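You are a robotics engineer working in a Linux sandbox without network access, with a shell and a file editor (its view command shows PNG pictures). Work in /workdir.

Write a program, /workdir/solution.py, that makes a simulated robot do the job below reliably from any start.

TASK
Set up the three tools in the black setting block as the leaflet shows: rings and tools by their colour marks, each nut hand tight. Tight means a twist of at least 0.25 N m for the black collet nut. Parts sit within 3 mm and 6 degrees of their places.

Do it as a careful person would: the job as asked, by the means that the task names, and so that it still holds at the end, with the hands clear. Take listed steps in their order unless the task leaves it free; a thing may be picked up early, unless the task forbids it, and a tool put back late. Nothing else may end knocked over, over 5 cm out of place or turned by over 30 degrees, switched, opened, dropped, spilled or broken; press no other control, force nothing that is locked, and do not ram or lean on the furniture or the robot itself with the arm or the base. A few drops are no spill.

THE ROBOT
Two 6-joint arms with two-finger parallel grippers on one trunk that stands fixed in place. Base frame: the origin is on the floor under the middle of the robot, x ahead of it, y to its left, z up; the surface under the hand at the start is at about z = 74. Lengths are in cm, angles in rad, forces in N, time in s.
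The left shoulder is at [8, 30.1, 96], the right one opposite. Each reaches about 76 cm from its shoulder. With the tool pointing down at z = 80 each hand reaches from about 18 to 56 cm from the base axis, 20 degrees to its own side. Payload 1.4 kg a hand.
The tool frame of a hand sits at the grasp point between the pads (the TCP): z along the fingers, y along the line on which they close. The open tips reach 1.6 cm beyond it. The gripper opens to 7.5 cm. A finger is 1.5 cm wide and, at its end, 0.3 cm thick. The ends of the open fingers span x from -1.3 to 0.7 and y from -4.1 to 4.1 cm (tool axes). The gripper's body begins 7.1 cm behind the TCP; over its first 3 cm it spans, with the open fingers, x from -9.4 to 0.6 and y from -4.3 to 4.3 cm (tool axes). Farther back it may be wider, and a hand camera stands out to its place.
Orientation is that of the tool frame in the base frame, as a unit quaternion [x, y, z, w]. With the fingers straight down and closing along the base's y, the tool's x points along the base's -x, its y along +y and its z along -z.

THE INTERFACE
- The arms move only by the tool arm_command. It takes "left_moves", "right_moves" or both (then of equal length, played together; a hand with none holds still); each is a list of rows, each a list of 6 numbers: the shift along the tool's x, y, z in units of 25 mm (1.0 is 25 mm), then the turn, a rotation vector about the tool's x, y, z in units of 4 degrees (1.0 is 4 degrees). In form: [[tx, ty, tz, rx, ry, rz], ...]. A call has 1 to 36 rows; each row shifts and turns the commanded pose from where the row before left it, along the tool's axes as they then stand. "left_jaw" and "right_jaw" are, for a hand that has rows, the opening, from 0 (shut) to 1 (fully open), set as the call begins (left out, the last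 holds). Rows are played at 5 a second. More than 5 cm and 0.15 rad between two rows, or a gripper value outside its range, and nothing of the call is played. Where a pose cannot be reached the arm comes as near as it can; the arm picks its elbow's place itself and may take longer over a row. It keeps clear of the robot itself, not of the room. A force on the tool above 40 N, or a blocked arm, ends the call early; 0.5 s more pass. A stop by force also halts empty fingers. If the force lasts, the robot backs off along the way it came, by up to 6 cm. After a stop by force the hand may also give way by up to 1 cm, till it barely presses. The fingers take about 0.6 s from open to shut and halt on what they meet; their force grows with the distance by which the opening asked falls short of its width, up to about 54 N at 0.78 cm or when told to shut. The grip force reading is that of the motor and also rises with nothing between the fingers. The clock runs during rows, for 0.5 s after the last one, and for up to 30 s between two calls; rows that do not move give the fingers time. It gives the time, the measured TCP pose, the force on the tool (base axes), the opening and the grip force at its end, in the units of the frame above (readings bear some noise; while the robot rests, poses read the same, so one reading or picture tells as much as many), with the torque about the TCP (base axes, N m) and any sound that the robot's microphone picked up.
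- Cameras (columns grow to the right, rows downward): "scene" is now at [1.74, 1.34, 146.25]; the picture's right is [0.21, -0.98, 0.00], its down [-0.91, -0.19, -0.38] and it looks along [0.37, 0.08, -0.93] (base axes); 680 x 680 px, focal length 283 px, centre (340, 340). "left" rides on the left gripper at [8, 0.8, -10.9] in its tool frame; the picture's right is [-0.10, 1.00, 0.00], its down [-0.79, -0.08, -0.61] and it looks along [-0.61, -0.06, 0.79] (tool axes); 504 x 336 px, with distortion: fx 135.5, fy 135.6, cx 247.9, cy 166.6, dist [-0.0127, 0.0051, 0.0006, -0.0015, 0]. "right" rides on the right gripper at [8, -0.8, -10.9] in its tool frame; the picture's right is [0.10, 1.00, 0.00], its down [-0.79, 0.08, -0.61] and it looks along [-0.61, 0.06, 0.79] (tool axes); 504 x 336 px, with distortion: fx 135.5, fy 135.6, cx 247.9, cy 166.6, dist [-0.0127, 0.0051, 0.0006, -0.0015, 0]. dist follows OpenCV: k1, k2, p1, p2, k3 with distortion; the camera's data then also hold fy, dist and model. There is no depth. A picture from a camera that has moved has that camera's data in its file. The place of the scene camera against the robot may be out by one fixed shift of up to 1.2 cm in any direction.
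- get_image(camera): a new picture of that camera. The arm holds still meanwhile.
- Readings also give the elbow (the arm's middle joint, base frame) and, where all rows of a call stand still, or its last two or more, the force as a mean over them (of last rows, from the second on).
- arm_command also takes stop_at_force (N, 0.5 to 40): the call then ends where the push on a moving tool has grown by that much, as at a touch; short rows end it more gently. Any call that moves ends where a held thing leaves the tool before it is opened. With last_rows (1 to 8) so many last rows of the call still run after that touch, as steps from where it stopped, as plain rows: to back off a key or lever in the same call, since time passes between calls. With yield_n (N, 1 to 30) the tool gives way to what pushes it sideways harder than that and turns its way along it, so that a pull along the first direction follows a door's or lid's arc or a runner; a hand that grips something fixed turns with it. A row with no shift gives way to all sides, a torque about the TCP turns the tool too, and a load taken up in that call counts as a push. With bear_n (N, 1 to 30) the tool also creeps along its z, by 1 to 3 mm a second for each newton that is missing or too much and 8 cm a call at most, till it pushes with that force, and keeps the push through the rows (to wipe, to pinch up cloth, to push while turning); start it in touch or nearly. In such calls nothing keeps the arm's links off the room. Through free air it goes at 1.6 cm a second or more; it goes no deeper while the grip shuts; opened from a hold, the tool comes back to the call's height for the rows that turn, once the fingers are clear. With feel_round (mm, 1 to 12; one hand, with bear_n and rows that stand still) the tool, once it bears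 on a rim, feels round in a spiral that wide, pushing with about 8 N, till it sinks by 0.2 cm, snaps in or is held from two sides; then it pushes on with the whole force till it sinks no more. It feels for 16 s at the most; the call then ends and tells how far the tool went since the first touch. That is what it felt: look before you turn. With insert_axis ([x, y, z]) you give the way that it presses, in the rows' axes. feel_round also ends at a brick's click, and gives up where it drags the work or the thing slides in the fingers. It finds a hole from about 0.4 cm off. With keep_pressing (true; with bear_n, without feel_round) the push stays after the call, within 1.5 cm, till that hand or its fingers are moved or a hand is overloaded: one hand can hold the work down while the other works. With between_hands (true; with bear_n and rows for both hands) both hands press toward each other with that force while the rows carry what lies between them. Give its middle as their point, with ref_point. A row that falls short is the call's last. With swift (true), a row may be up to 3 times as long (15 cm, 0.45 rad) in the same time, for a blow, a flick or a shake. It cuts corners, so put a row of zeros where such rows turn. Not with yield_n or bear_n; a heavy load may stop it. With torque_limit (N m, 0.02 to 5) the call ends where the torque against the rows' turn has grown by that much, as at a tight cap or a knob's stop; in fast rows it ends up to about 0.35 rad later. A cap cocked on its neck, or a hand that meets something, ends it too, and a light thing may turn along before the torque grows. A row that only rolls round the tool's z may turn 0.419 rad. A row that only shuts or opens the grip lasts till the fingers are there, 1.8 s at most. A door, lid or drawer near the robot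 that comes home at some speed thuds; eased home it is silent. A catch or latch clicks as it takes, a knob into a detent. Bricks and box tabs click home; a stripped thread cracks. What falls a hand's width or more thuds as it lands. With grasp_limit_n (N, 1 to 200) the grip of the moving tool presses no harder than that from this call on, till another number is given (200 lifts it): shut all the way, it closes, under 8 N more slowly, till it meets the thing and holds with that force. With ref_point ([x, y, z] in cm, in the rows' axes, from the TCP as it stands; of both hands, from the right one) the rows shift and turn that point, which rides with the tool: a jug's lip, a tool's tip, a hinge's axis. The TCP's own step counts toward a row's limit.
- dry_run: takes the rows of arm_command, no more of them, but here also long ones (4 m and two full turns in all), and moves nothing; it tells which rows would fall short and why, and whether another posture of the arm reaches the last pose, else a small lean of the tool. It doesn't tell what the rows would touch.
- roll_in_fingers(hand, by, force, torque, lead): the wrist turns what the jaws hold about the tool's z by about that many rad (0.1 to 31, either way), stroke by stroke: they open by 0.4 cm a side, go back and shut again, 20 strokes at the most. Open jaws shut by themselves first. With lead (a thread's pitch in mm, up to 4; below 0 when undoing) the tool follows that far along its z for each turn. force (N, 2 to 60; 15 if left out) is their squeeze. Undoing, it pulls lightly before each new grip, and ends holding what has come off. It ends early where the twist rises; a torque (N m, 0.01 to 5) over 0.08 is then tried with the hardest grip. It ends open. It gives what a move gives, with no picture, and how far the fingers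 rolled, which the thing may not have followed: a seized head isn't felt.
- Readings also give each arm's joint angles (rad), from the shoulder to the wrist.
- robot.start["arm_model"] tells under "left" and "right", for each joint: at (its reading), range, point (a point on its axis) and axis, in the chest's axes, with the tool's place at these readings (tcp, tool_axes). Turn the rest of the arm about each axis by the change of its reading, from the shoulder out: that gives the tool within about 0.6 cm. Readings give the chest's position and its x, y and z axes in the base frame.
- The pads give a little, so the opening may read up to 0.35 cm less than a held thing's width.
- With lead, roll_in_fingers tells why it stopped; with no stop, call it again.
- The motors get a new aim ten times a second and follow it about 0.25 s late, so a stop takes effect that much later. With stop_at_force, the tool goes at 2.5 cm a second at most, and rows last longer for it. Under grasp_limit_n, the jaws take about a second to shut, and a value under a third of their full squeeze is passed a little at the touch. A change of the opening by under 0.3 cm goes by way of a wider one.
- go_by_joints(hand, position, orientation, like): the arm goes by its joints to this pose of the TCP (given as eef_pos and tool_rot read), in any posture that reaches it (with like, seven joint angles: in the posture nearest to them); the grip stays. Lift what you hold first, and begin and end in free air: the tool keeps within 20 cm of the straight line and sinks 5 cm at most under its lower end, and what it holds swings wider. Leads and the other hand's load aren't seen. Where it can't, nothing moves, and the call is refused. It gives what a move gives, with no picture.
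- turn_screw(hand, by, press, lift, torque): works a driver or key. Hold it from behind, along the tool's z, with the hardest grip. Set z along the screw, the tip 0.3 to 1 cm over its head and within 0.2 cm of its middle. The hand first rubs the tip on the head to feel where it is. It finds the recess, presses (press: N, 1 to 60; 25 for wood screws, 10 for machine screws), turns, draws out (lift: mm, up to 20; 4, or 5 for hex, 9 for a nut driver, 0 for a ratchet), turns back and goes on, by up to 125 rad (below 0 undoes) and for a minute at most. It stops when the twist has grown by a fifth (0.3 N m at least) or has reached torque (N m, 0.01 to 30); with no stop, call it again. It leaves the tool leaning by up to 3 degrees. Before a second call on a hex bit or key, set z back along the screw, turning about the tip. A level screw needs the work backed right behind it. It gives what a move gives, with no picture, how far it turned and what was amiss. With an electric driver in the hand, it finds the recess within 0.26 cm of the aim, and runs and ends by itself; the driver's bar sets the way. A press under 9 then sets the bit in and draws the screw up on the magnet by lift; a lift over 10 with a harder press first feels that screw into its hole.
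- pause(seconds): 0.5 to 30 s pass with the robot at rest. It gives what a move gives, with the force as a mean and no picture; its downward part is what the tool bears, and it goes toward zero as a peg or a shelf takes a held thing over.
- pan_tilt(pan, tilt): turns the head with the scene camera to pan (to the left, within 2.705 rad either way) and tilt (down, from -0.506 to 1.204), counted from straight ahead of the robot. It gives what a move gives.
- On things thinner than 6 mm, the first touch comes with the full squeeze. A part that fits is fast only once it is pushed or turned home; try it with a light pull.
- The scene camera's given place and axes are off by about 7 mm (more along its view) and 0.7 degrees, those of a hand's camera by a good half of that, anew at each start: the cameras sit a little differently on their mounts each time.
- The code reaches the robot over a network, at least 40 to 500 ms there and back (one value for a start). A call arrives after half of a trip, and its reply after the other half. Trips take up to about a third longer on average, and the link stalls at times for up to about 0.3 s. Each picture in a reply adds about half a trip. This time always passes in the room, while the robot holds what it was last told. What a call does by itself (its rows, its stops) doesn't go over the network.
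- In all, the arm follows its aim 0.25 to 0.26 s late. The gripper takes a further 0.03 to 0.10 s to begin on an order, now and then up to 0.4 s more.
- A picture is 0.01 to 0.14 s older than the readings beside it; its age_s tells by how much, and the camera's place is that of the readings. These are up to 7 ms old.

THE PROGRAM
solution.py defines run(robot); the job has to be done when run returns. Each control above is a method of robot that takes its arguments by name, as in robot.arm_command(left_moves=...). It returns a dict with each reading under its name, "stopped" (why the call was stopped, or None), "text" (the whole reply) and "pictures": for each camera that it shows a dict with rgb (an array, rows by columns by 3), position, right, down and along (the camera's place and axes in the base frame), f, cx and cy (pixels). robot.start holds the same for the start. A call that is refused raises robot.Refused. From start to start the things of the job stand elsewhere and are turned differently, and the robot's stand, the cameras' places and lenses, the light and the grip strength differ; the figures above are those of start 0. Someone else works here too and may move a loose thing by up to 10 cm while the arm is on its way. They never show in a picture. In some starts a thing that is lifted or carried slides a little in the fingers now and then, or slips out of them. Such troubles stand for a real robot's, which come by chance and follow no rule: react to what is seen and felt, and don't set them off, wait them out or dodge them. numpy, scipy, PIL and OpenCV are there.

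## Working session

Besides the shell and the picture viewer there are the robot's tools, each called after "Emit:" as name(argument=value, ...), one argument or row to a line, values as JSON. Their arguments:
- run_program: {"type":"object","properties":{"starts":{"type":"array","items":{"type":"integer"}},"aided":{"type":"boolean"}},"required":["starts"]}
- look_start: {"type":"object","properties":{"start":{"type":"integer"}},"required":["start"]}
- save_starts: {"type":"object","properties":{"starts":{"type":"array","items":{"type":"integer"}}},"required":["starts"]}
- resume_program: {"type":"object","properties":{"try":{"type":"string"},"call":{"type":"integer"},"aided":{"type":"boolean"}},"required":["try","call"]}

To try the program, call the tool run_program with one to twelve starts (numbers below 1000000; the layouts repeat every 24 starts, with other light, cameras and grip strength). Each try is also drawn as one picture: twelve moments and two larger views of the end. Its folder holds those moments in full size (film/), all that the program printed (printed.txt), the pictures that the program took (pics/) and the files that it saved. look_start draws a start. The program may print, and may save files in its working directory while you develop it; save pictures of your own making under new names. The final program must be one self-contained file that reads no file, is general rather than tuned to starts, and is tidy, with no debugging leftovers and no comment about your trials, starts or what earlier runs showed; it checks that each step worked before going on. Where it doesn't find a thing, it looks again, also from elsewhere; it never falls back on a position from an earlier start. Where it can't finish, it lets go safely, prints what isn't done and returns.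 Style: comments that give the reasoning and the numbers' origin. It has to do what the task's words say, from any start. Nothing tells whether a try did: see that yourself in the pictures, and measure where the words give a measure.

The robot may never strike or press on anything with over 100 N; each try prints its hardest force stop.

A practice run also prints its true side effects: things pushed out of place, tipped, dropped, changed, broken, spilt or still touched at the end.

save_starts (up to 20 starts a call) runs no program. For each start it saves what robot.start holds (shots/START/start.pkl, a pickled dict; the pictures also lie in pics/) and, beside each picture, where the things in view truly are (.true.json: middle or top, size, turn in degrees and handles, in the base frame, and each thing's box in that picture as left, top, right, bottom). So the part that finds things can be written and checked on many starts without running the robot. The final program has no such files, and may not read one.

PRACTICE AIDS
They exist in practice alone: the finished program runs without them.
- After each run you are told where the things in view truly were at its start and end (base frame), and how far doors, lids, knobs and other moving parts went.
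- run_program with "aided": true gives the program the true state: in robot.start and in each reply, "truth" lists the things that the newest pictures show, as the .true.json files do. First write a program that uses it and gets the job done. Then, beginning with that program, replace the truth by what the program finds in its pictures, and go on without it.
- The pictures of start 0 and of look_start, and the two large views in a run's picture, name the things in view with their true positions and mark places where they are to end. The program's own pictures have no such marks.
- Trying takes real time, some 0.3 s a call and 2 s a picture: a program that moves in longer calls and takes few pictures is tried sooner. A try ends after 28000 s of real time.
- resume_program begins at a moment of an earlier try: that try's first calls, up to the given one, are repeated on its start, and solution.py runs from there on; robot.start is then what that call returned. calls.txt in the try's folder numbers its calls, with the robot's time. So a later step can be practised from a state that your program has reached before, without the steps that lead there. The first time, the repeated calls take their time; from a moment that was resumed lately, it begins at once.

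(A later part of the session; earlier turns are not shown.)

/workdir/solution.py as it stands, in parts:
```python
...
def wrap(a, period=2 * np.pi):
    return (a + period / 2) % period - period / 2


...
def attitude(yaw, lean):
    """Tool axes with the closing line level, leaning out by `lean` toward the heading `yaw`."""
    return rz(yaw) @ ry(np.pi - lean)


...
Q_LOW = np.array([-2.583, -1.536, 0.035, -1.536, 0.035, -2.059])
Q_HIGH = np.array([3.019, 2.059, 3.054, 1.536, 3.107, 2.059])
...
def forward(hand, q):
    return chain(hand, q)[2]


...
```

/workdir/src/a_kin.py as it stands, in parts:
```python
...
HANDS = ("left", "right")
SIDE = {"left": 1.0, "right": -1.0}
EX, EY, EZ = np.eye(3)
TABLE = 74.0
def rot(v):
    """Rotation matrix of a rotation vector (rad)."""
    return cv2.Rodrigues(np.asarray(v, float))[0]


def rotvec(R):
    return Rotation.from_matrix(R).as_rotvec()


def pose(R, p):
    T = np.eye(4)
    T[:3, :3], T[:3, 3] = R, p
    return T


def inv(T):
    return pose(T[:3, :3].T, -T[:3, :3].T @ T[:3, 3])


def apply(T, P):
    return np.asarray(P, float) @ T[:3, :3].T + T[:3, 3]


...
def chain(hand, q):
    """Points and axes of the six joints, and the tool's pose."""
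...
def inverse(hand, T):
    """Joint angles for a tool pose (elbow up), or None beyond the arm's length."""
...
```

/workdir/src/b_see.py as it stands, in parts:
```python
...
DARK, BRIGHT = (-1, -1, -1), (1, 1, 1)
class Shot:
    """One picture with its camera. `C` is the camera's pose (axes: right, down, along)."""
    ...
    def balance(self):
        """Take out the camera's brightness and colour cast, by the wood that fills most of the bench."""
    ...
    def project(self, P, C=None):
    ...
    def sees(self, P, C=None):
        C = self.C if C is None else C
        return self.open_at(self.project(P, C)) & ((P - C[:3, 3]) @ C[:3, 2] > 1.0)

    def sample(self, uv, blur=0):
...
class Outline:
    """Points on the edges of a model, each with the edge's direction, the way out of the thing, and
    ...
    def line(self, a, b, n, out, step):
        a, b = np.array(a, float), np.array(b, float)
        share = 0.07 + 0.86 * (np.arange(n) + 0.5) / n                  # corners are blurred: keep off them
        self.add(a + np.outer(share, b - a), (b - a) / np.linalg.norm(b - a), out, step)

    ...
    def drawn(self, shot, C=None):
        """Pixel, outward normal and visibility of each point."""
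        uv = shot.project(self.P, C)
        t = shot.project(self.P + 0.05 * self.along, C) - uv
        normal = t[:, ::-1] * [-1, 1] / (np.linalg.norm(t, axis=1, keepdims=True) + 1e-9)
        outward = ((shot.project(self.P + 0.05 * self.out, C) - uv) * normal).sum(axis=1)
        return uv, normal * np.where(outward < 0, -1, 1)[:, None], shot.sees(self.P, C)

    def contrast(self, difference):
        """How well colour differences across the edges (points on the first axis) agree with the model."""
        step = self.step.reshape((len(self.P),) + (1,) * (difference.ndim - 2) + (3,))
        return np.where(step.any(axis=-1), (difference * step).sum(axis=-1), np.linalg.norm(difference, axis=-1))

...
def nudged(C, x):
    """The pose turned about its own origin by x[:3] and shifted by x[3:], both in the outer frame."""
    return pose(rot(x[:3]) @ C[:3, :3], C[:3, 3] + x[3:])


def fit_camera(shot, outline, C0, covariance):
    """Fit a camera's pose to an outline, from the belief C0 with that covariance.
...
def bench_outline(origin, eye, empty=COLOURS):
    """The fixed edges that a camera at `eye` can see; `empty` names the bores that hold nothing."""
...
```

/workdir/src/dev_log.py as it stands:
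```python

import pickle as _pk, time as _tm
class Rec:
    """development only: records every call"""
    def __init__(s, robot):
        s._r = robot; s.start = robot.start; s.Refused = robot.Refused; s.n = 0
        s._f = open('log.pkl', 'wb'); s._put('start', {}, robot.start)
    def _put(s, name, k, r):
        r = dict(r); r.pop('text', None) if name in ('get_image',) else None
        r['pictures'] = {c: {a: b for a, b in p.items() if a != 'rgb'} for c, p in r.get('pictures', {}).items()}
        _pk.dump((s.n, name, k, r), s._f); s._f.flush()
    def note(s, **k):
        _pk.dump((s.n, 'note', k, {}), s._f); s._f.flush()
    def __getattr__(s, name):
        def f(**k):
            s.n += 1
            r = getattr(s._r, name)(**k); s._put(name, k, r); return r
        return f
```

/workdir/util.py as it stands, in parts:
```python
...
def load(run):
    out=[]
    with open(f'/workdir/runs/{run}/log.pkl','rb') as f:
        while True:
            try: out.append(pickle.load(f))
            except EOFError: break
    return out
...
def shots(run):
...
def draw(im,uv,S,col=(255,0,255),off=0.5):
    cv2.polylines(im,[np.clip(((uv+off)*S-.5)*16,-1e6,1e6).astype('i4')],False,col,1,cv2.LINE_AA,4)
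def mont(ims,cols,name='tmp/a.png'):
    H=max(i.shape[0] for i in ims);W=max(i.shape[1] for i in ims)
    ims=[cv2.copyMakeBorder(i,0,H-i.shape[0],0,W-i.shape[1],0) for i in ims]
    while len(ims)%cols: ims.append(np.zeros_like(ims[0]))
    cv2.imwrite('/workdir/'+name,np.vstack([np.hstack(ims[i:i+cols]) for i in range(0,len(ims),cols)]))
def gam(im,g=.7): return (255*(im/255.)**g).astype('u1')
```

```bash
cd /workdir; cat >> src/b_see.py <<'E'


def find_block(shot):
    """Where the block's origin lies, by sliding the bench's outline over the scene picture."""
    outline = bench_outline(np.array([55.0, 0.0, TABLE]), shot.C[:3, 3])
    _, normal, _ = outline.drawn(shot)
    shifts = np.array([(x, y, 0) for x in np.arange(-20, 20, 0.6) for y in np.arange(-40, 40, 0.6)])
    uv = shot.project(outline.P[:, None] + shifts)
    across = 2.0 * normal[:, None]
    g = outline.contrast(shot.sample(uv - across, 1.5) - shot.sample(uv + across, 1.5))
    return shifts[np.argmax(np.clip(g, -0.2, 0.2).sum(axis=0))] + (55.0, 0.0, TABLE)
E
cat > src/c_arm.py <<'E'


# ---------------------------------------------------------------------------------------------
# The hands

OPEN = 7.5
# Edges of the left hand as its camera sees them (the right hand is the mirror image), triangulated at
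# several openings: which finger (0: the motor behind them), two ends, the way out along y, points.
# A finger's y counts outward from its pad.
HAND_EDGES = ((-1, (0.58, 0.28, 1.20), (0.56, 0.60, -0.51), 1, 6), (-1, (0.59, 0.63, -1.07), (0.59, 2.17, -4.73), 1, 14),
              (1, (0.56, 0.31, 1.22), (0.57, 0.61, -0.48), 1, 6), (1, (0.57, 0.67, -1.06), (0.57, 1.83, -3.84), 1, 10),
              (-1, (-1.18, 0.0, 0.84), (-3.73, 0.12, -2.12), -1, 14), (1, (-1.15, 0.0, 0.84), (-3.64, 0.14, -2.02), -1, 14),
              (0, (-3.70, 2.65, -10.06), (-3.76, 2.72, -13.51), 1, 8), (0, (-3.76, -2.75, -10.09), (-3.73, -2.75, -13.52), -1, 8))
# A finger's sections from the tip back: z, how far it reaches along -x, its thickness. Its front is at x = 0.6.
FINGER = ((1.6, 0.9, 0.3), (0.4, 1.55, 0.45), (-0.8, 2.6, 0.7), (-2.0, 3.65, 1.1), (-3.3, 4.8, 1.65),
          (-4.6, 9.4, 2.2), (-6.0, 9.4, 2.9))


def hand_outline(hand, opening):
    outline = Outline()
    for finger, a, b, out, n in HAND_EDGES:
        mirror, slide = np.array([1, (finger or 1) * SIDE[hand], 1]), abs(finger) * opening / 2 * EY
        outline.line((a + slide) * mirror, (b + slide) * mirror, n, out * EY * mirror, DARK)
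    return outline


def hand_pieces(opening):
    """Corners of the convex pieces of a hand that its own camera sees, in tool axes."""
    pieces = [np.array([(x, s * (opening / 2 + y), z) for z, back, thick in FINGER[k:k + 2]
                        for x in (0.6, -back) for y in (0, thick)])
              for s in (1, -1) for k in range(len(FINGER) - 1)]
    for (x0, x1), half, (z0, z1) in (((-9.4, 0.8), 4.6, (-9.0, -5.0)), ((-7.0, -1.8), 3.0, (-15.5, -9.0))):
        pieces.append(np.array([(x, y, z) for x in (x0, x1) for y in (-half, half) for z in (z0, z1)]))
    return pieces


# ---------------------------------------------------------------------------------------------
# What an arm's readings truly mean

# Unknowns of one arm and their spread: six joint offsets, the backlash of six joints, and a turn and
# shift each of the shoulder and of the tool. The shoulder's shift takes up the scene camera's error too.
ARM_SPREAD = np.r_[[0.035] * 6, [0.002] * 6, [0.02] * 3, [1.5] * 3, [0.01] * 3, [0.2] * 3]
# What these leave unexplained is about 0.2 degrees and 0.7 mm at the tool, and changes with the posture.
LOCAL_SPREAD = np.r_[[0.0035] * 3, [0.07] * 3]
# Friction lets each joint rest this far behind its command (rad), measured by stepping to and fro.
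PLAY = np.radians([0.25, 0.75, 0.7, 0.5, 0.45, 0.4])


def lever(point):
    """Carries a small turn and shift (see `nudged`) to a place that lies `point` away."""
    A = np.eye(6)
    A[3:, :3] = np.cross(np.eye(3), point).T
    return A


def difference(A, B):
    """The nudge that takes pose B to pose A."""
    return np.r_[rotvec(A[:3, :3] @ B[:3, :3].T), A[:3, 3] - B[:3, 3]]


class Arm:
    def __init__(self, hand, start):
        self.hand = hand
        self.shoulder = pose(np.eye(3), (6.0, 30.0 * SIDE[hand], 96.0))
        self.aim = pose(Rotation.from_quat(start[hand + "_tool_rot"]).as_matrix(), start[hand + "_eef_pos"])
        self.mount = inv(self.aim) @ Shot(start["pictures"][hand]).C
        self.theta, self.covariance = np.zeros(24), np.diag(ARM_SPREAD ** 2)
        self.sightings = []
        self.way = np.zeros(6)                # -1 to 1: the way each joint last moved
        self.bias, self.play = np.zeros(6), PLAY.copy()
        self.held = None
        self.read(start)
        self.local, self.local_q = np.zeros(6), self.q

    def read(self, reply):
        self.q = np.delete(reply[self.hand + "_joint angles"], 2)       # the third reading is always zero
        self.opening = reply[self.hand + "_opening"]

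    def ends(self, theta):
        base = self.shoulder @ pose(rot(theta[12:15]), theta[15:18]) @ inv(self.shoulder)
        return base, pose(rot(theta[18:21]), theta[21:24])

    def model(self, q, way, theta):
        """The tool's true pose by the model, and how it changes with the unknowns."""
        points, axes, T = chain(self.hand, q + theta[:6] + theta[6:12] * way)
        base, tool = self.ends(theta)
        T, points, axes = base @ T @ tool, apply(base, points), axes @ base[:3, :3].T
        joints = np.hstack([axes, np.cross(axes, T[:3, 3] - points)]).T
        return T, np.hstack([joints, joints * way, lever(T[:3, 3] - points[0]), np.kron(np.eye(2), T[:3, :3])])

    def local_at(self, q):
        """The last picture's leftover error holds for postures within about 0.4 rad of its own."""
        return self.local * np.exp(-np.sum((q - self.local_q) ** 2) / 0.4 ** 2)

    def true(self):
        return nudged(self.model(self.q, self.way, self.theta)[0], self.local_at(self.q))

    def joints(self, T, way=0.0):
        """The readings at which the tool truly stands at T, or None beyond the arm's length."""
        base, tool = self.ends(self.theta)
        offsets = self.theta[:6] + self.theta[6:12] * way
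        q = inverse(self.hand, inv(base) @ T @ inv(tool))
        if q is not None:
            q = inverse(self.hand, inv(base) @ nudged(T, -self.local_at(q - offsets)) @ inv(tool))
        return None if q is None else q - offsets

    def camera(self):
        """The belief about the camera's pose, and its covariance."""
        J, T = self.model(self.q, self.way, self.theta)[1], self.true()
        A = lever(T[:3, :3] @ self.mount[:3, 3])
        return T @ self.mount, A @ (J @ self.covariance @ J.T + np.diag((1.5 * LOCAL_SPREAD) ** 2)) @ A.T

    def learn(self, C, covariance):
        """Take in a measured camera pose, and fit the unknowns anew to all that has been measured."""
        T = C @ inv(self.mount)
        A = lever(T[:3, 3] - C[:3, 3])
        local = np.diag(LOCAL_SPREAD ** 2)
        self.sightings = self.sightings[:8] + self.sightings[8:][-50:]  # the first ones span the whole bench
        self.sightings.append((self.q, self.way.copy(), T, np.linalg.inv(A @ covariance @ A.T + local)))
        for _ in range(2):
            H, g = np.diag(ARM_SPREAD ** -2.0), -self.theta / ARM_SPREAD ** 2
            for k, (q, way, seen, information) in enumerate(self.sightings):
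                predicted, J = self.model(q, way, self.theta)
                r = difference(seen, predicted)
                weight = 1 / (1 + r @ information @ r / 30) if len(self.sightings) > 8 else 1.0
                H += weight * J.T @ information @ J
                g += weight * J.T @ information @ r
            self.covariance = np.linalg.inv(H)
            self.theta = self.theta + self.covariance @ g
        left_over = difference(T, self.model(self.q, self.way, self.theta)[0])
        self.local, self.local_q = local @ self.sightings[-1][3] @ left_over, self.q
E
cat > lib.py <<'E'
from util import *
for _f in sorted(glob.glob('/workdir/src/[b-h]_*.py')): exec(compile(open(_f).read(),_f,'exec'))
def pic(s):
    d=dict(s); d['rgb']=s['bgr'][...,::-1]; return d
def mkshot(s): return Shot(pic(s))
def view(sh,Z=3): return cv2.resize(gam(np.clip(sh.image[...,::-1]*110,0,255)),None,fx=Z,fy=Z,interpolation=cv2.INTER_CUBIC)
def show(sh,o,C=None,Z=3,col=(255,0,255),im=None):
    if im is None: im=view(sh,Z)
    uv,n,ok=o.drawn(sh,C); t=n[:,::-1]*[-1,1]*.6
    for u,t in zip(uv[ok],t[ok]): draw(im,np.array([u-t,u+t]),Z,col)
    return im
def truth_of(st):
    T={}
    for c in('scene','left','right'):
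        d=json.load(open(f'/workdir/shots/{st%24}/pics/000_{c}.true.json'))
        for t in (d if isinstance(d,list) else d['things']): T[(t['name'],tuple(t['centre']))]=t
    return list(T.values())
def snap(o): return np.array([49.5+5*round((o[0]-49.5)/5),3.9+5*round((o[1]-3.9)/5),74.])
E
cat > t3.py <<'E'
from lib import *
import time
def hide(shot,pieces,T):
    m=np.zeros(shot.clear.shape,'u1')
    for P in pieces:
        cv2.fillConvexPoly(m,cv2.convexHull(np.clip(shot.project(apply(T,P)),-2000,2000).astype('i4')),1)
    shot.clear&=cv2.dilate(m,np.ones((5,5)))==0
OUT={}
for st in map(int,sys.argv[1:]):
    run=f'008_start{st}'; S=shots(run); start=dict(load(run)[0][3]); start['pictures']={s['cam']:pic(s) for s in S[:3]}
    t0=time.time(); sc=mkshot(S[3]); sc.balance(); o=find_block(sc); origin=snap(o)
    x,cov,share=fit_camera(sc,bench_outline(origin,sc.C[:3,3]),sc.C,np.diag([.012]*3+[1.2]*3)**2); sc.C=nudged(sc.C,x)
    print(st,o,origin,'scene',np.degrees(x[:3]),x[3:],'%.2f %.1fs'%(share,time.time()-t0)); OUT[st]=[origin,sc]
    arms={h:Arm(h,start) for h in HANDS}
    for s in S[4:6]:
        a=arms[s['cam']]; a.read(s['last']); sh=mkshot(s); sh.image/=np.median(sh.image)
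        x,cov,share=fit_camera(sh,hand_outline(a.hand,a.opening),a.mount,np.diag([.005]*3+[.45]*3)**2); a.mount=nudged(a.mount,x)
    for s in S[10:]:
        t0=time.time(); a=arms[s['cam']]; q0=a.q; a.read(s['last']); a.way=np.clip(a.way+(a.q-q0)/.002,-1,1)
        sh=mkshot(s); sh.C,prior=a.camera(); hide(sh,hand_pieces(a.opening),a.true()); sh.balance()
        ol=bench_outline(origin,sh.C[:3,3]); x,cov,share=fit_camera(sh,ol,sh.C,prior)
        info=np.linalg.inv(cov)-np.linalg.inv(prior); wide=np.linalg.inv(info+np.linalg.inv(prior)/25); x=wide@np.linalg.solve(cov,x)
        a.learn(nudged(sh.C,x),wide); C=a.camera()[0]
        print('  ',a.hand[0],np.degrees(x[:3]),x[3:],'share %.2f n %d'%(share,sh.sees(ol.P,C).sum()),'local',np.degrees(a.local[:3]),a.local[3:],'%.1fs'%(time.time()-t0)) if len(sys.argv)<4 else print('%.2f'%share,end=' ')
        sh.C=C; OUT[st].append(sh)
    print()
if len(sys.argv)<4: mont([show(sh,bench_outline(origin,sh.C[:3,3]),Z=1.5,im=(view(sh,1.5)*(.6+.4*cv2.resize(sh.clear*1.,None,fx=1.5,fy=1.5))[...,None]).astype('u1')) for sh in OUT[st][2:14:2]],2)
else:
    for st,L in OUT.items():
        for sh in L[1:]: sh.softened={}; sh.image=sh.image.astype('f2')
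        pickle.dump(L,open(f'tmp/cal{st}.pkl','wb'))
E
python3 t3.py 31
```

```text
31 [58.4  4.4 74. ] [59.5  3.9 74. ] scene [-0.191 -0.096 -0.079] [ 0.378 -0.437  0.737] 0.84 0.6s
   l [-0.518  1.913  0.893] [ 0.083  0.524 -0.081] share 0.88 n 175 local [-0.007  0.009  0.002] [0.    0.001 0.   ] 0.2s
   r [-0.015  1.467  3.884] [-0.159 -0.112  0.118] share 0.84 n 95 local [-0.001  0.005  0.019] [-0.001 -0.001  0.   ] 0.2s
   l [-0.776 -0.298 -0.382] [ 0.267 -0.019 -0.066] share 0.82 n 163 local [-0.057 -0.022 -0.043] [ 0.004 -0.006  0.   ] 0.2s
   r [-0.346  0.588 -0.274] [0.958 0.11  0.498] share 0.77 n 171 local [-0.009  0.018 -0.077] [ 0.009 -0.001  0.002] 0.2s
   l [ 0.032  0.114 -0.01 ] [ 0.211 -0.111 -0.006] share 0.91 n 115 local [0.011 0.003 0.006] [ 0.004 -0.006 -0.003] 0.2s
   r [ 0.429 -0.121  0.002] [ 0.188 -0.441 -0.191] share 0.87 n 175 local [ 0.049 -0.012 -0.052] [ 0.005 -0.009 -0.008] 0.2s
   l [0.11  0.095 0.045] [-0.223 -0.115 -0.101] share 0.81 n 100 local [ 0.051  0.068 -0.031] [-0.016 -0.012 -0.016] 0.2s
   r [-0.213  0.078  0.319] [-0.087 -0.14  -0.134] share 0.81 n 223 local [-0.057  0.047  0.139] [-0.011 -0.015 -0.01 ] 0.2s
   l [ 0.077 -0.256 -0.147] [-0.343 -0.134 -0.069] share 0.84 n 217 local [ 0.044  0.053 -0.072] [-0.04  -0.034 -0.007] 0.2s
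   r [-0.107 -0.06  -0.293] [-0.163 -0.145 -0.075] share 0.80 n 213 local [-0.068  0.016 -0.098] [-0.016 -0.057 -0.013] 0.2s
   l [0.108 0.094 0.082] [0.106 0.116 0.092] share 0.79 n 217 local [0.053 0.013 0.048] [0.016 0.044 0.014] 0.2s
   r [0.165 0.29  0.245] [ 0.285  0.022 -0.055] share 0.83 n 71 local [ 0.001 -0.003  0.066] [ 0.005  0.039 -0.008] 0.2s
```

View /workdir/tmp/a.png

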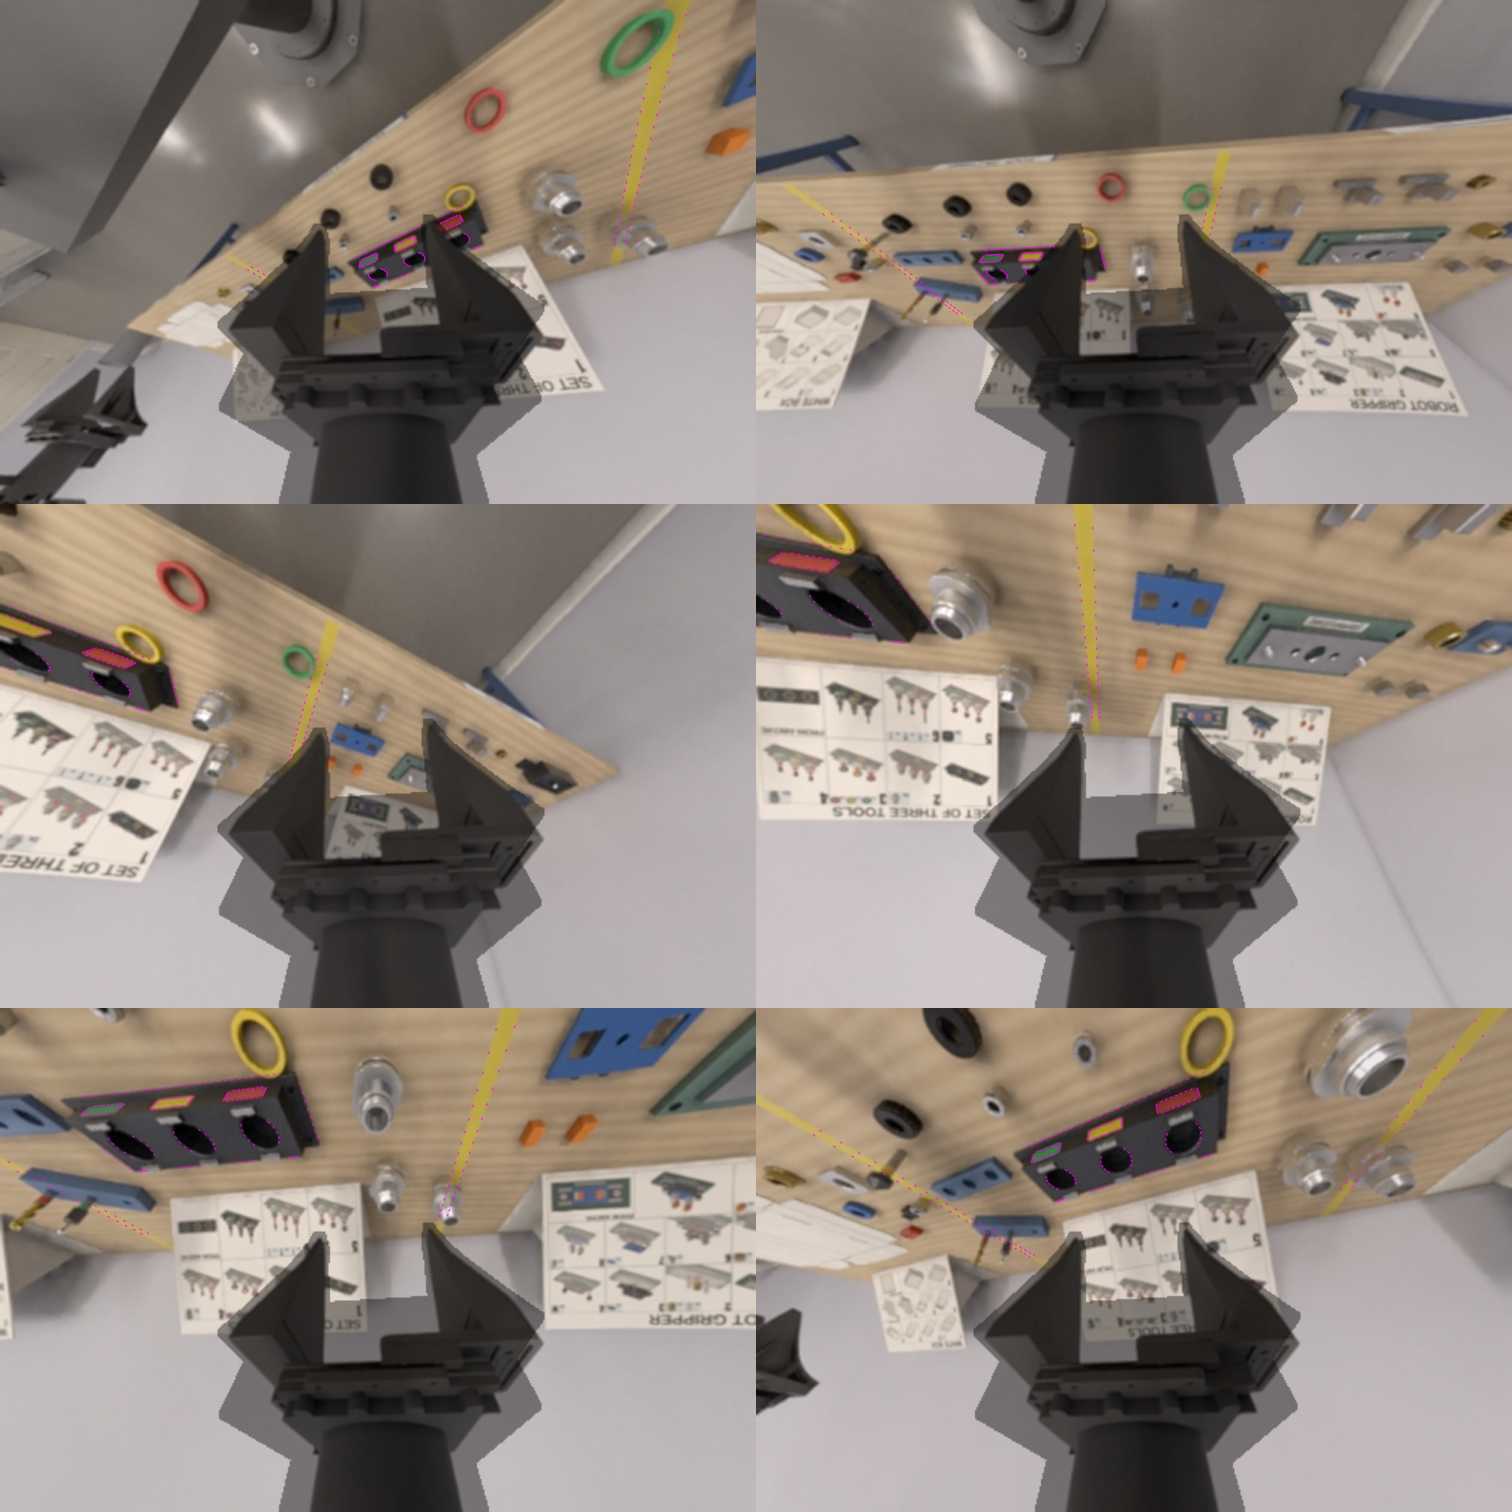

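```bash
cd /workdir; python3 - <<'E'
s=open('src/c_arm.py').read()
s=s.replace("for (x0, x1), half, (z0, z1) in (((-9.4, 0.8), 4.6, (-9.0, -5.0)), ((-7.0, -1.8), 3.0, (-15.5, -9.0))):",
"for (x0, x1), half, (z0, z1) in (((-1.0, 0.6), 4.0, (-7.1, -5.8)), ((-9.4, 0.0), 4.4, (-8.5, -7.0)),\n                                     ((-7.0, -2.5), 2.8, (-15.5, -8.5))):")
open('src/c_arm.py','w').write(s)
E
python3 t3.py 24 25 26 27 28 29 30 31 32 33 34 35
```

```text
24 [50.6 18.2 74. ] [49.5 18.9 74. ] scene [0.691 0.226 0.181] [-0.856 -0.818  0.047] 0.81 0.5s
0.85 0.70 0.74 0.80 0.80 0.82 0.93 0.74 0.70 0.68 0.77 0.65 
25 [48.2 18.2 74. ] [49.5 18.9 74. ] scene [-0.144 -0.049  0.192] [1.459 0.48  0.067] 0.89 0.5s
0.86 0.86 0.81 0.76 0.92 0.75 0.89 0.65 0.79 0.82 0.69 0.82 
26 [ 50.  -11.8  74. ] [ 49.5 -11.1  74. ] scene [-0.099  0.714  0.691] [ 0.204 -0.005  0.373] 0.85 0.5s
0.78 0.83 0.80 0.80 0.77 0.88 0.75 0.68 0.64 0.76 0.73 0.75 
27 [53.  -5.2 74. ] [54.5 -6.1 74. ] scene [-0.652 -0.199  0.175] [0.764 0.238 0.453] 0.88 0.5s
0.88 0.90 0.82 0.70 0.84 0.81 0.84 0.74 0.92 0.81 0.83 0.82 
28 [49.4  8.6 74. ] [49.5  8.9 74. ] scene [ 0.553  0.064 -0.515] [-0.686 -0.126  1.13 ] 0.89 0.5s
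0.88 0.82 0.77 0.78 0.64 0.83 0.75 0.74 0.63 0.76 0.76 0.97 
29 [53.6  5.  74. ] [54.5  3.9 74. ] scene [-0.398  0.165 -0.115] [ 0.159 -0.072  1.106] 0.89 0.5s
0.90 0.86 0.88 0.77 0.88 0.80 0.88 0.80 0.87 0.77 0.84 0.77 
30 [53. 14. 74.] [54.5 13.9 74. ] scene [ 0.06  -0.253 -0.09 ] [ 0.155 -0.302  1.412] 0.88 0.5s
0.86 0.87 0.82 0.78 0.87 0.84 0.77 0.79 0.77 0.73 0.80 0.83 
31 [58.4  4.4 74. ] [59.5  3.9 74. ] scene [-0.191 -0.096 -0.079] [ 0.378 -0.437  0.737] 0.84 0.4s
0.87 0.84 0.83 0.77 0.92 0.91 0.82 0.82 0.83 0.80 0.79 0.85 
32 [ 48.8 -10.6  74. ] [ 49.5 -11.1  74. ] scene [-0.349 -0.1   -0.023] [0.082 0.296 0.17 ] 0.86 0.5s
0.86 0.86 0.82 0.88 0.64 0.89 0.64 0.75 0.71 0.75 0.82 0.79 
33 [ 53. -16.  74.] [ 54.5 -16.1  74. ] scene [-0.687 -0.554  0.045] [0.455 0.992 0.13 ] 0.91 0.5s
0.83 0.92 0.79 0.86 0.73 0.86 0.81 0.80 0.85 0.73 0.81 0.90 
34 [47.6  0.2 74. ] [49.5 -1.1 74. ] scene [-0.692 -0.339 -0.644] [0.937 0.548 0.198] 0.87 0.5s
0.86 0.90 0.80 0.83 0.84 0.87 0.82 0.74 0.79 0.84 0.71 0.83 
35 [47.6 -5.8 74. ] [49.5 -6.1 74. ] scene [-0.133 -0.136 -0.043] [1.335 0.186 0.255] 0.87 0.5s
0.89 0.98 0.86 0.83 0.83 0.88 0.75 0.74 0.82 0.81 0.81 0.78 
```

```bash
cd /workdir; cat >> lib.py <<'E'
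def cal(st):
    L=pickle.load(open(f'/workdir/tmp/cal{st}.pkl','rb'))
    for sh in L[1:]: sh.image=sh.image.astype('f4')
    return L[0],L[1:]
def sideview(sh,c,R=5,z0=-2.5,z1=13,K=28):
    d=np.r_[np.array(c[:2])-sh.C[:2,3],0]; d/=np.linalg.norm(d); t=np.cross(d,EZ)
    u,z=np.meshgrid(np.arange(-R,R,1/K),np.arange(z1,z0,-1/K)); P=np.r_[c[:2],74]+u[...,None]*t+z[...,None]*EZ
    uv=sh.project(P).astype('f4'); im=gam(np.clip(cv2.remap(sh.image,uv,None,cv2.INTER_CUBIC)[...,::-1]*110,0,255))
    return np.ascontiguousarray(im),t
E
sed -i 's/^import time$/import time/' t3.py
cat > t4.py <<'E'
from lib import *
name=sys.argv[1]; R=float(sys.argv[2]); z1=float(sys.argv[3]); K=int(sys.argv[4]); N=int(sys.argv[5]); cols=int(sys.argv[6])
C=[]
for st in range(24,36):
    o,S=cal(st)
    for t in truth_of(st):
        if t['name']!=name: continue
        c=np.array(t['centre'])
        for sh in S[1:]:
            P=c+np.array([(a,b,z) for a in(-3,3) for b in(-3,3) for z in(74-c[2],c[2]-74)])
            if sh.sees(P).all():
                d=c-sh.C[:3,3]; el=np.degrees(np.arctan2(-d[2],np.hypot(*d[:2]))); px=np.linalg.norm(sh.project(c+EZ)-sh.project(c))
                im,_=sideview(sh,c,R,-R/2,z1,K); cv2.putText(im,'%d el%d y%d'%(st,el,t['yaw']-np.degrees(np.arctan2(d[1],d[0]))),(2,12),0,.45,(0,255,255))
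                for z in range(0,int(z1)): cv2.line(im,(0,int((z1-z)*K)),(8 if z%5 else 16,int((z1-z)*K)),(255,0,255))
                C.append((px,im))
C.sort(key=lambda x:-x[0]); print([round(c[0],1) for c in C[:N]]); mont([c[1] for c in C[:N]],cols)
E
python3 t4.py "bare collet chuck" 5 13 28 12 6
```

```text
[np.float64(4.8), np.float64(4.8), np.float64(4.7), np.float64(4.5), np.float64(4.4), np.float64(4.4), np.float64(4.4), np.float64(4.4), np.float64(4.4), np.float64(4.4), np.float64(4.3), np.float64(4.3)]
```

View /workdir/tmp/a.png

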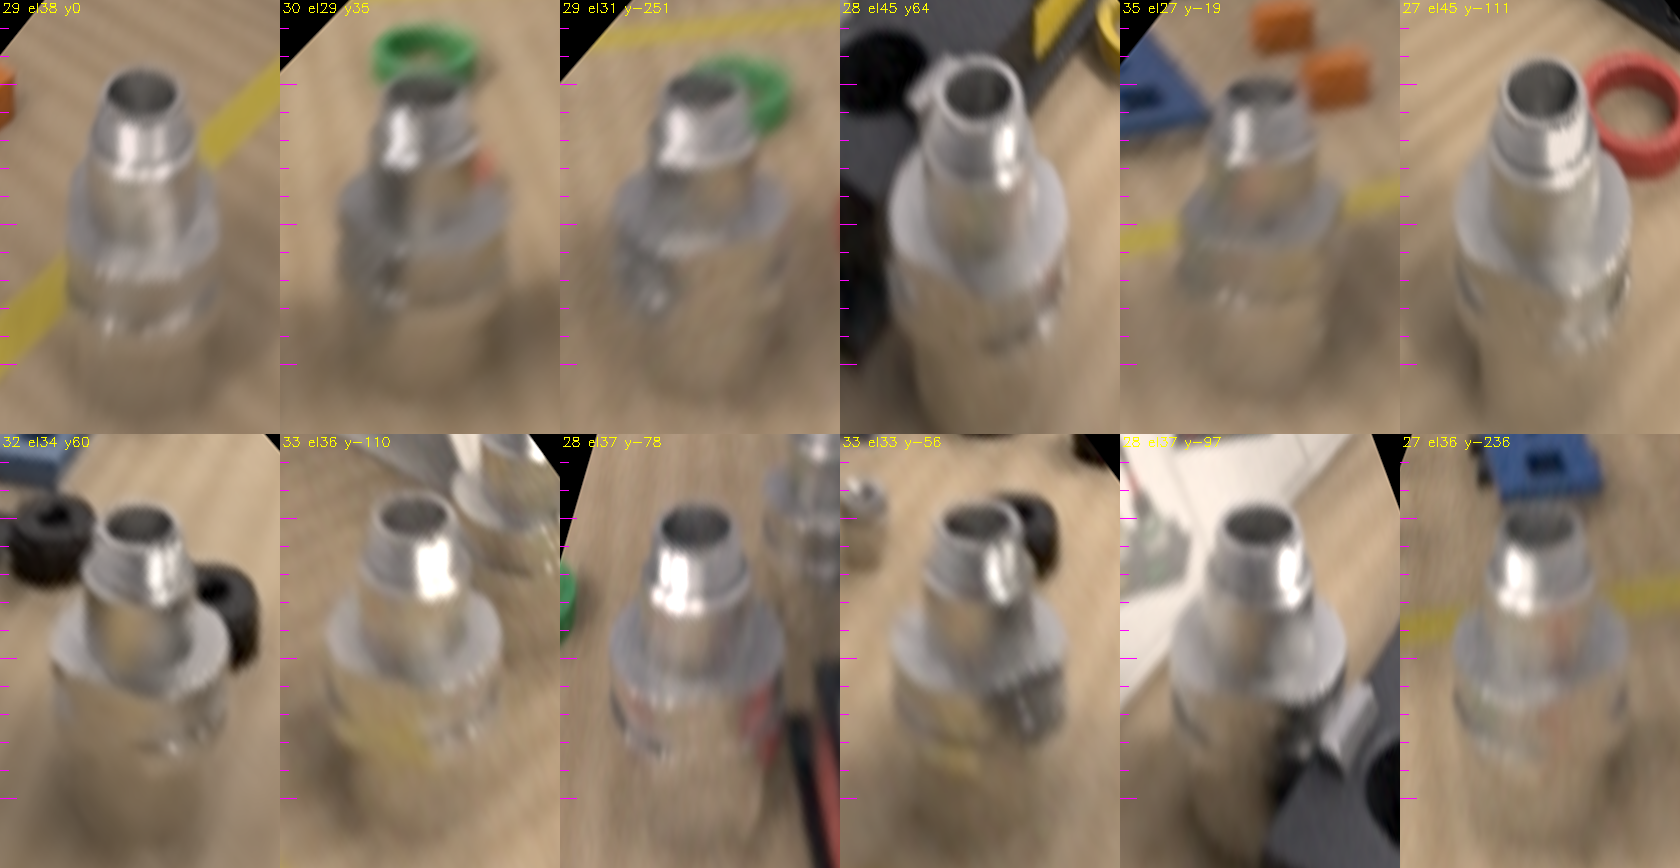

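```bash
cd /workdir; python3 t4.py "spring collet" 2.5 5.5 40 8 8 >/dev/null; cp tmp/a.png tmp/b1.png;  python3 t4.py "black collet nut" 3.3 5.5 30 8 8 >/dev/null; cp tmp/a.png tmp/b2.png; python3 t4.py "countersink" 2.2 10.5 30 4 4 >/dev/null; cp tmp/a.png tmp/b3.png; python3 t4.py "twist drill" 2.2 13 30 4 4 >/dev/null; cp tmp/a.png tmp/b4.png; python3 t4.py "edge finder" 2.2 13 30 4 4 >/dev/null; cp tmp/a.png tmp/b5.png; python3 -c "
from util import *
r=lambda i:cv2.imread(f'tmp/b{i}.png')
mont([r(3),r(4),r(5)],3,'tmp/b6.png'); a=[r(1),r(2),r(6)]; W=max(x.shape[1] for x in a)
cv2.imwrite('tmp/a.png',np.vstack([cv2.copyMakeBorder(x,0,0,0,W-x.shape[1],0) for x in a]))"
```

```text
(no output)
```

View /workdir/tmp/a.png

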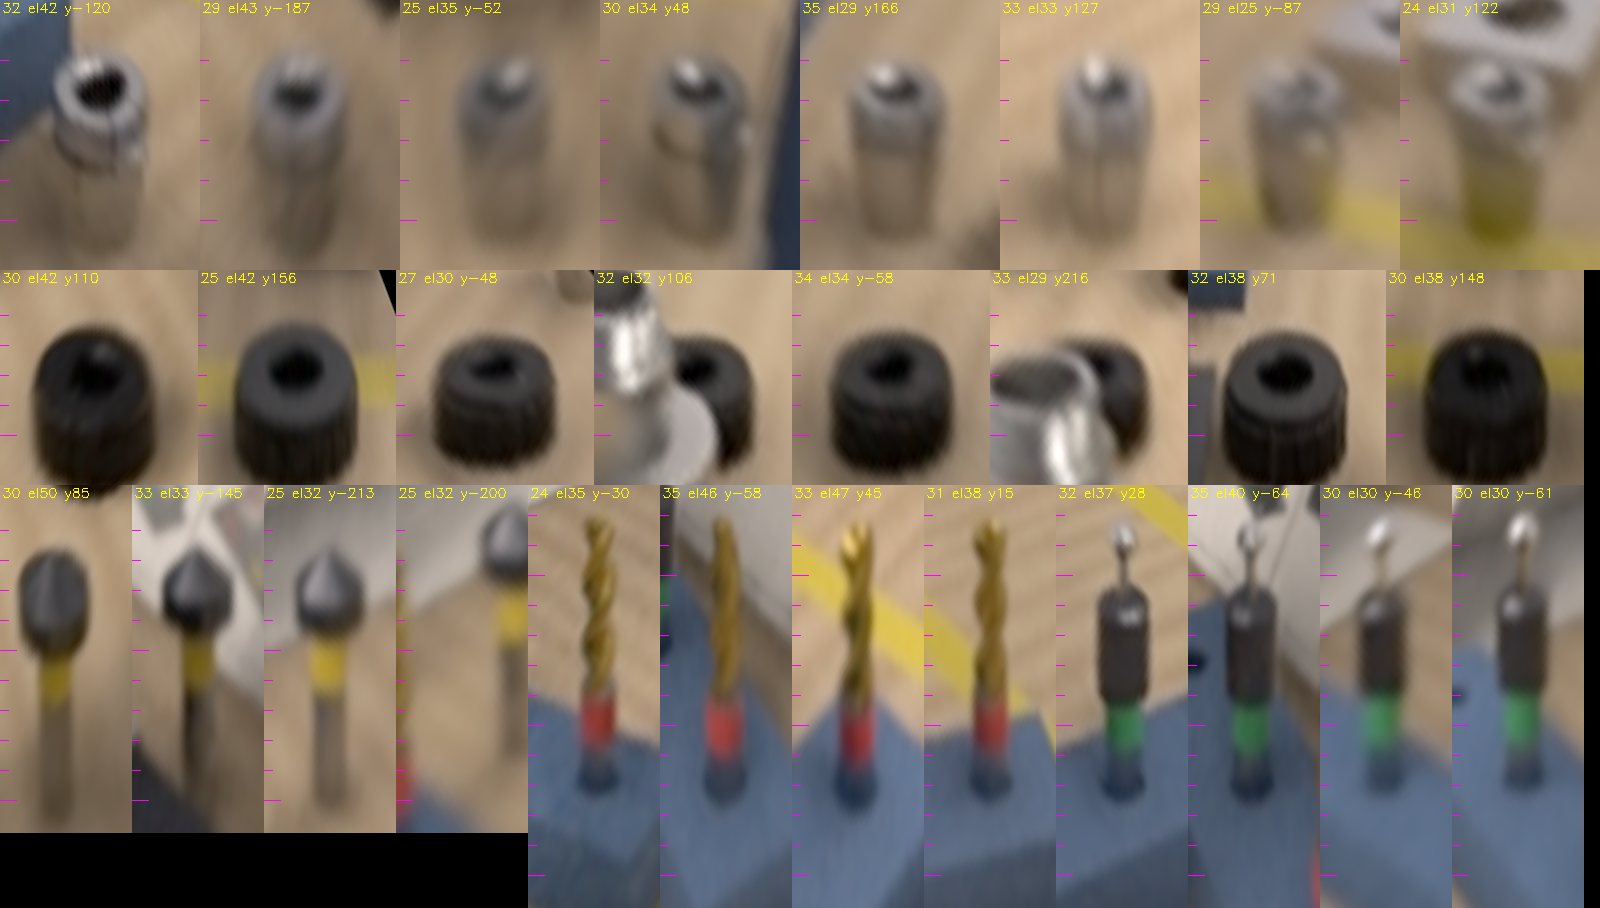

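```bash
cd /workdir
cat > src/e_rig.py <<'E'


# ---------------------------------------------------------------------------------------------
# Moving and looking

class Trouble(Exception):
    """A step could not be done as planned."""


def between(A, B, step=3.0, turn=0.085):
    """Poses on the straight way from A (left out) to B. The default steps leave room, within a row's
    limits of 5 cm and 0.15 rad, for the jump that takes up the joints' play."""
    d = difference(B, A)
    n = int(max(np.linalg.norm(d[3:]) / step, np.linalg.norm(d[:3]) / turn)) + 1
    return [nudged(A, d * k / n) for k in range(1, n + 1)]


def shifted(T, by):
    return pose(T[:3, :3], T[:3, 3] + by)


def in_range(q, margin=0.0):
    return q is not None and (q > Q_LOW + margin).all() and (q < Q_HIGH - margin).all()


def hide(shot, pieces):
    """Mask convex pieces that stand between the camera and the room."""
    mask = np.zeros(shot.clear.shape, np.uint8)
    for P in pieces:
        cv2.fillConvexPoly(mask, cv2.convexHull(np.clip(shot.project(P), -2000, 2000).astype(np.int32)), 1)
    shot.clear &= cv2.dilate(mask, np.ones((5, 5))) == 0


class Rig:
    def __init__(self, robot):
        self.robot = robot
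        self.arms = {hand: Arm(hand, robot.start) for hand in HANDS}
        self.reply = robot.start

    def commands(self, arm, route):
        """Commanded poses for a route of wanted readings: each joint is led by its play and its sag."""
        poses, last = [], arm.wanted
        for q in route:
            arm.way = np.clip(arm.way + (q - last) / 0.0015, -1, 1)
            target = forward(arm.hand, np.clip(q + arm.bias + arm.play * arm.way, Q_LOW, Q_HIGH))
            poses += between(poses[-1] if poses else arm.aim, target, 4.8, 0.145)
            last = q
        arm.wanted = last
        return poses

    def play(self, routes, jaw=None, free=True, **options):
        """Play routes of joint readings, keyed by arm. In free air the joints' friction is learnt anew."""
        before = {arm: arm.q for arm in routes}
        paths = {arm: self.commands(arm, route) for arm, route in routes.items()}
        length = max(map(len, paths.values()))
        for first in range(0, length, 36):
            for arm, path in paths.items():
                rows = []
                for k in range(first, min(first + 36, length)):
                    step, arm.aim = inv(arm.aim) @ path[min(k, len(path) - 1)], path[min(k, len(path) - 1)]
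                    rows.append([*(step[:3, 3] / 2.5).tolist(), *(np.degrees(rotvec(step[:3, :3])) / 4).tolist()])
                options[arm.hand + "_moves"] = rows
                if jaw is not None:
                    options[arm.hand + "_jaw"] = float(np.clip(jaw / OPEN, 0, 1))
            self.reply = self.robot.arm_command(**options)
            for arm in self.arms.values():
                arm.read(self.reply)
            if self.reply["stopped"]:
                break
        if free and not self.reply["stopped"]:
            for arm in routes:
                arm.feel_friction(before[arm])
        return self.reply

    def route(self, arm, poses):
        """The readings for a list of true poses."""
        route, way, last = [], arm.way, arm.wanted
        for T in poses:
            q = arm.joints(T, way)
            if not in_range(q):
                raise Trouble("a pose lies beyond the %s arm's reach" % arm.hand)
            way = np.clip(way + (q - last) / 0.0015, -1, 1)
            last = arm.joints(T, way)
            route.append(last)
        return route

    def go(self, arm, *goals, step=3.0, **options):
        """Straight on through the goals (true poses), slowing down at the last."""
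        poses = [arm.true(arm.wanted)]
        for T in goals:
            poses += between(poses[-1], T, step)
        d = difference(poses[-2], poses[-1])
        poses[-1:] = [nudged(poses[-1], d * share) for share in (0.35, 0.08, 0.0)]
        return self.play({arm: self.route(arm, poses[1:])}, **options)

    def settle(self, arm, T, tolerance=0.07):
        for _ in range(3):
            d = difference(T, arm.true())
            if np.linalg.norm(d[3:]) < tolerance and np.linalg.norm(d[:3]) < 0.01:
                break
            self.play({arm: self.route(arm, [T, T])})

    def look(self, arm):
        """A picture by this hand's camera, with the camera's pose fitted to the bench."""
        shot = Shot(self.robot.get_image(camera=arm.hand)["pictures"][arm.hand])
        shot.C, prior = arm.camera()
        hide(shot, [apply(arm.true(), P) for P in hand_pieces(arm.opening)])
        shot.balance()
        x, covariance, share = fit_camera(shot, bench_outline(self.origin, shot.C[:3, 3], self.empty), shot.C, prior)
        if share > 0.35:
            # The arm's own belief went into the fit; take it out again, or it would count twice.
            wide = np.linalg.inv(np.linalg.inv(covariance) - 0.96 * np.linalg.inv(prior))
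            arm.learn(nudged(shot.C, wide @ np.linalg.solve(covariance, x)), wide)
            shot.C = arm.camera()[0]
        shot.share = share
        return shot
E
python3 - <<'E'
s=open('/workdir/src/c_arm.py').read()
s=s.replace("""        self.local, self.local_q = np.zeros(6), self.q
""","""        self.wanted, self.local, self.local_q = self.q, np.zeros(6), self.q
""",1)
s=s.replace("""    def true(self):
        return nudged(self.model(self.q, self.way, self.theta)[0], self.local_at(self.q))
""","""    def true(self, q=None):
        q = self.q if q is None else q
        return nudged(self.model(q, self.way, self.theta)[0], self.local_at(q))
""")
s=s.replace("""    def ends(self, theta):""","""    def feel_friction(self, before):
        \"\"\"After a move in free air, put what each joint fell short down to its sag and its play.\"\"\"
        short = (self.wanted - self.q) * (np.abs(self.way) > 0.99)
        self.bias += 0.75 * short
        self.play = np.clip(self.play + 0.15 * short * self.way, 0.4 * PLAY, 2 * PLAY)
        self.wanted = self.q

    def ends(self, theta):""")
open('/workdir/src/c_arm.py','w').write(s)
E
cat > src/dev_x.py <<'E'

np.set_printoptions(precision=2,suppress=True,linewidth=170)
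def at(p,yaw,lean): return pose(attitude(np.radians(yaw),np.radians(lean)),p)
def snap(o): return np.array([49.5+5*round((o[0]-49.5)/5),3.9+5*round((o[1]-3.9)/5),74.])
def swing(rig,goals,**k):
    routes={}; n=2
    for arm,T in goals.items():
        q=arm.joints(T); assert in_range(q),q
        n=max(n,len(between(arm.true(),T)))
    for arm,T in goals.items():
        q=arm.joints(T); routes[arm]=[arm.wanted+(q-arm.wanted)*u for u in np.r_[np.arange(1,n)/n,1-.35/n,1-.08/n,1]]
    return rig.play(routes,**k)
def boot(robot):
    rig=Rig(robot); L,R=rig.arms['left'],rig.arms['right']; rig.empty=COLOURS
    swing(rig,{a:at([46,48*SIDE[h],114],25*SIDE[h],72) for h,a in rig.arms.items()})
    robot.pan_tilt(pan=0.0,tilt=1.0); sc=Shot(robot.get_image(camera='scene')['pictures']['scene']); sc.balance(); rig.origin=snap(find_block(sc))
    for h,a in rig.arms.items():
        sh=Shot(robot.get_image(camera=h)['pictures'][h]); sh.image/=np.median(sh.image)
        x,cov,share=fit_camera(sh,hand_outline(h,a.opening),a.mount,np.diag([.005]*3+[.45]*3)**2); a.mount=nudged(a.mount,x)
    y=rig.origin[1]
    for l,r in ((((46,y+8,100),-15,20),((46,-48,100),-15,20)),(((48,48,100),10,20),((46,y-8,100),15,20)),(((44,30,98),-25,25),((44,-30,98),25,25))):
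        swing(rig,{L:at(*l),R:at(*r)}); rig.look(L); rig.look(R)
    return rig,L,R
def truth(rig,name,near=None):
    T=[t for t in rig.reply['truth'] if t['name']==name]
    return min(T,key=lambda t:np.linalg.norm(np.array(t['centre'][:2])-near[:2]) if near is not None else 0) if T else None
def tell(rig,arm,tag,goal=None,name=None,near=None):
    r=rig.reply; h=arm.hand; T=arm.true(); s='%-10s p%s'%(tag,T[:3,3])
    if goal is not None: d=difference(T,goal); s+=' err%s %sdeg'%(d[3:],np.degrees(d[:3]).round(1))
    s+=' lag%s F%s M%s op%.2f'%(np.degrees(inverse(h,arm.aim)-arm.q).round(1),np.array(r[h+'_wrist_force']),np.array(r[h+'_ft_torque']),arm.opening)
    t=truth(rig,name,T[:3,3] if near is None else near) if name else None
    if t: s+=' | %s y%s t%s'%(t['centre'],t['yaw'],t['tilt'])
    if r['stopped']: s+=' STOP '+r['stopped']
    for k in r:
        if 'sound' in k or 'hear' in k: s+=' %s'%r[k]
    print(s)
E
cat > src/exp4.py <<'E'
def run(robot):
    robot=Rec(robot); rig,L,R=boot(robot); N='bare collet chuck'
    t=truth(rig,N,np.array([42,32])); c=np.array(t['centre']); print(t)
    swing(rig,{R:at([36,-45,104],-20,30)})
    head=-10; lean=30; bore=rig.origin+[0,10,0]
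    G=at([c[0],c[1],74+7.4],head,lean); up=lambda T,h:shifted(T,[0,0,h])
    rig.go(L,up(G,14),up(G,6),jaw=6.0); tell(rig,L,'pre',up(G,6)); sh=rig.look(L); tell(rig,L,'seen %.2f'%sh.share,up(G,6))
    rig.go(L,up(G,2.5)); tell(rig,L,'pre2',up(G,2.5)); sh=rig.look(L); tell(rig,L,'seen %.2f'%sh.share,up(G,2.5))
    rig.go(L,G,step=1); tell(rig,L,'down',G)
    for k in range(2): rig.settle(L,G); tell(rig,L,'settled',G,N)
    rig.play({L:[L.wanted]*5},jaw=0,free=False); tell(rig,L,'grip',G,N); rig.look(L); print(rig.reply['text'])
    rig.go(L,up(G,3),step=1); tell(rig,L,'lift',up(G,3),N); 
    rig.go(L,up(G,7),step=1); tell(rig,L,'lift',up(G,7),N); sh=rig.look(L); tell(rig,L,'seen %.2f'%sh.share,up(G,7),N)
    # flats to +-x: long side (yaw) along y
    turn=np.degrees(wrap(np.radians(90-t['yaw']),np.pi)); print('turn',turn)
    P=at([bore[0],bore[1],74+7.4+0.8],head+turn,lean)
    rig.go(L,up(P,6),up(P,5)); tell(rig,L,'over',up(P,5),N); sh=rig.look(L); tell(rig,L,'seen %.2f'%sh.share,up(P,5),N)
    rig.go(L,up(P,3.8),step=1); tell(rig,L,'over',up(P,3.8),N); rig.settle(L,up(P,3.8)); tell(rig,L,'settled',up(P,3.8),N); sh=rig.look(L); tell(rig,L,'seen %.2f'%sh.share,up(P,3.8),N)
    for h in (3,2,1,0,-1,-2):
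        rig.go(L,up(P,h),step=.5,free=False); tell(rig,L,'in %d'%h,up(P,h),N)
    print(rig.reply['text']); rig.look(L)
    rig.go(L,up(P,0),step=1,free=False); tell(rig,L,'ease',P,N)
    rig.play({L:[L.wanted]*4},jaw=6,free=False); tell(rig,L,'open',P,N)
    rig.go(L,up(P,6)); tell(rig,L,'away',up(P,6),N); rig.look(L)
E
cat > mk.sh <<'E'
#!/bin/bash
cd /workdir; cat src/[a-h]_*.py src/dev_log.py src/dev_x.py "$@" > solution.py; python3 -c "import ast;ast.parse(open('solution.py').read())"
E
chmod +x mk.sh; ./mk.sh src/exp4.py
```

```text
(no output)
```

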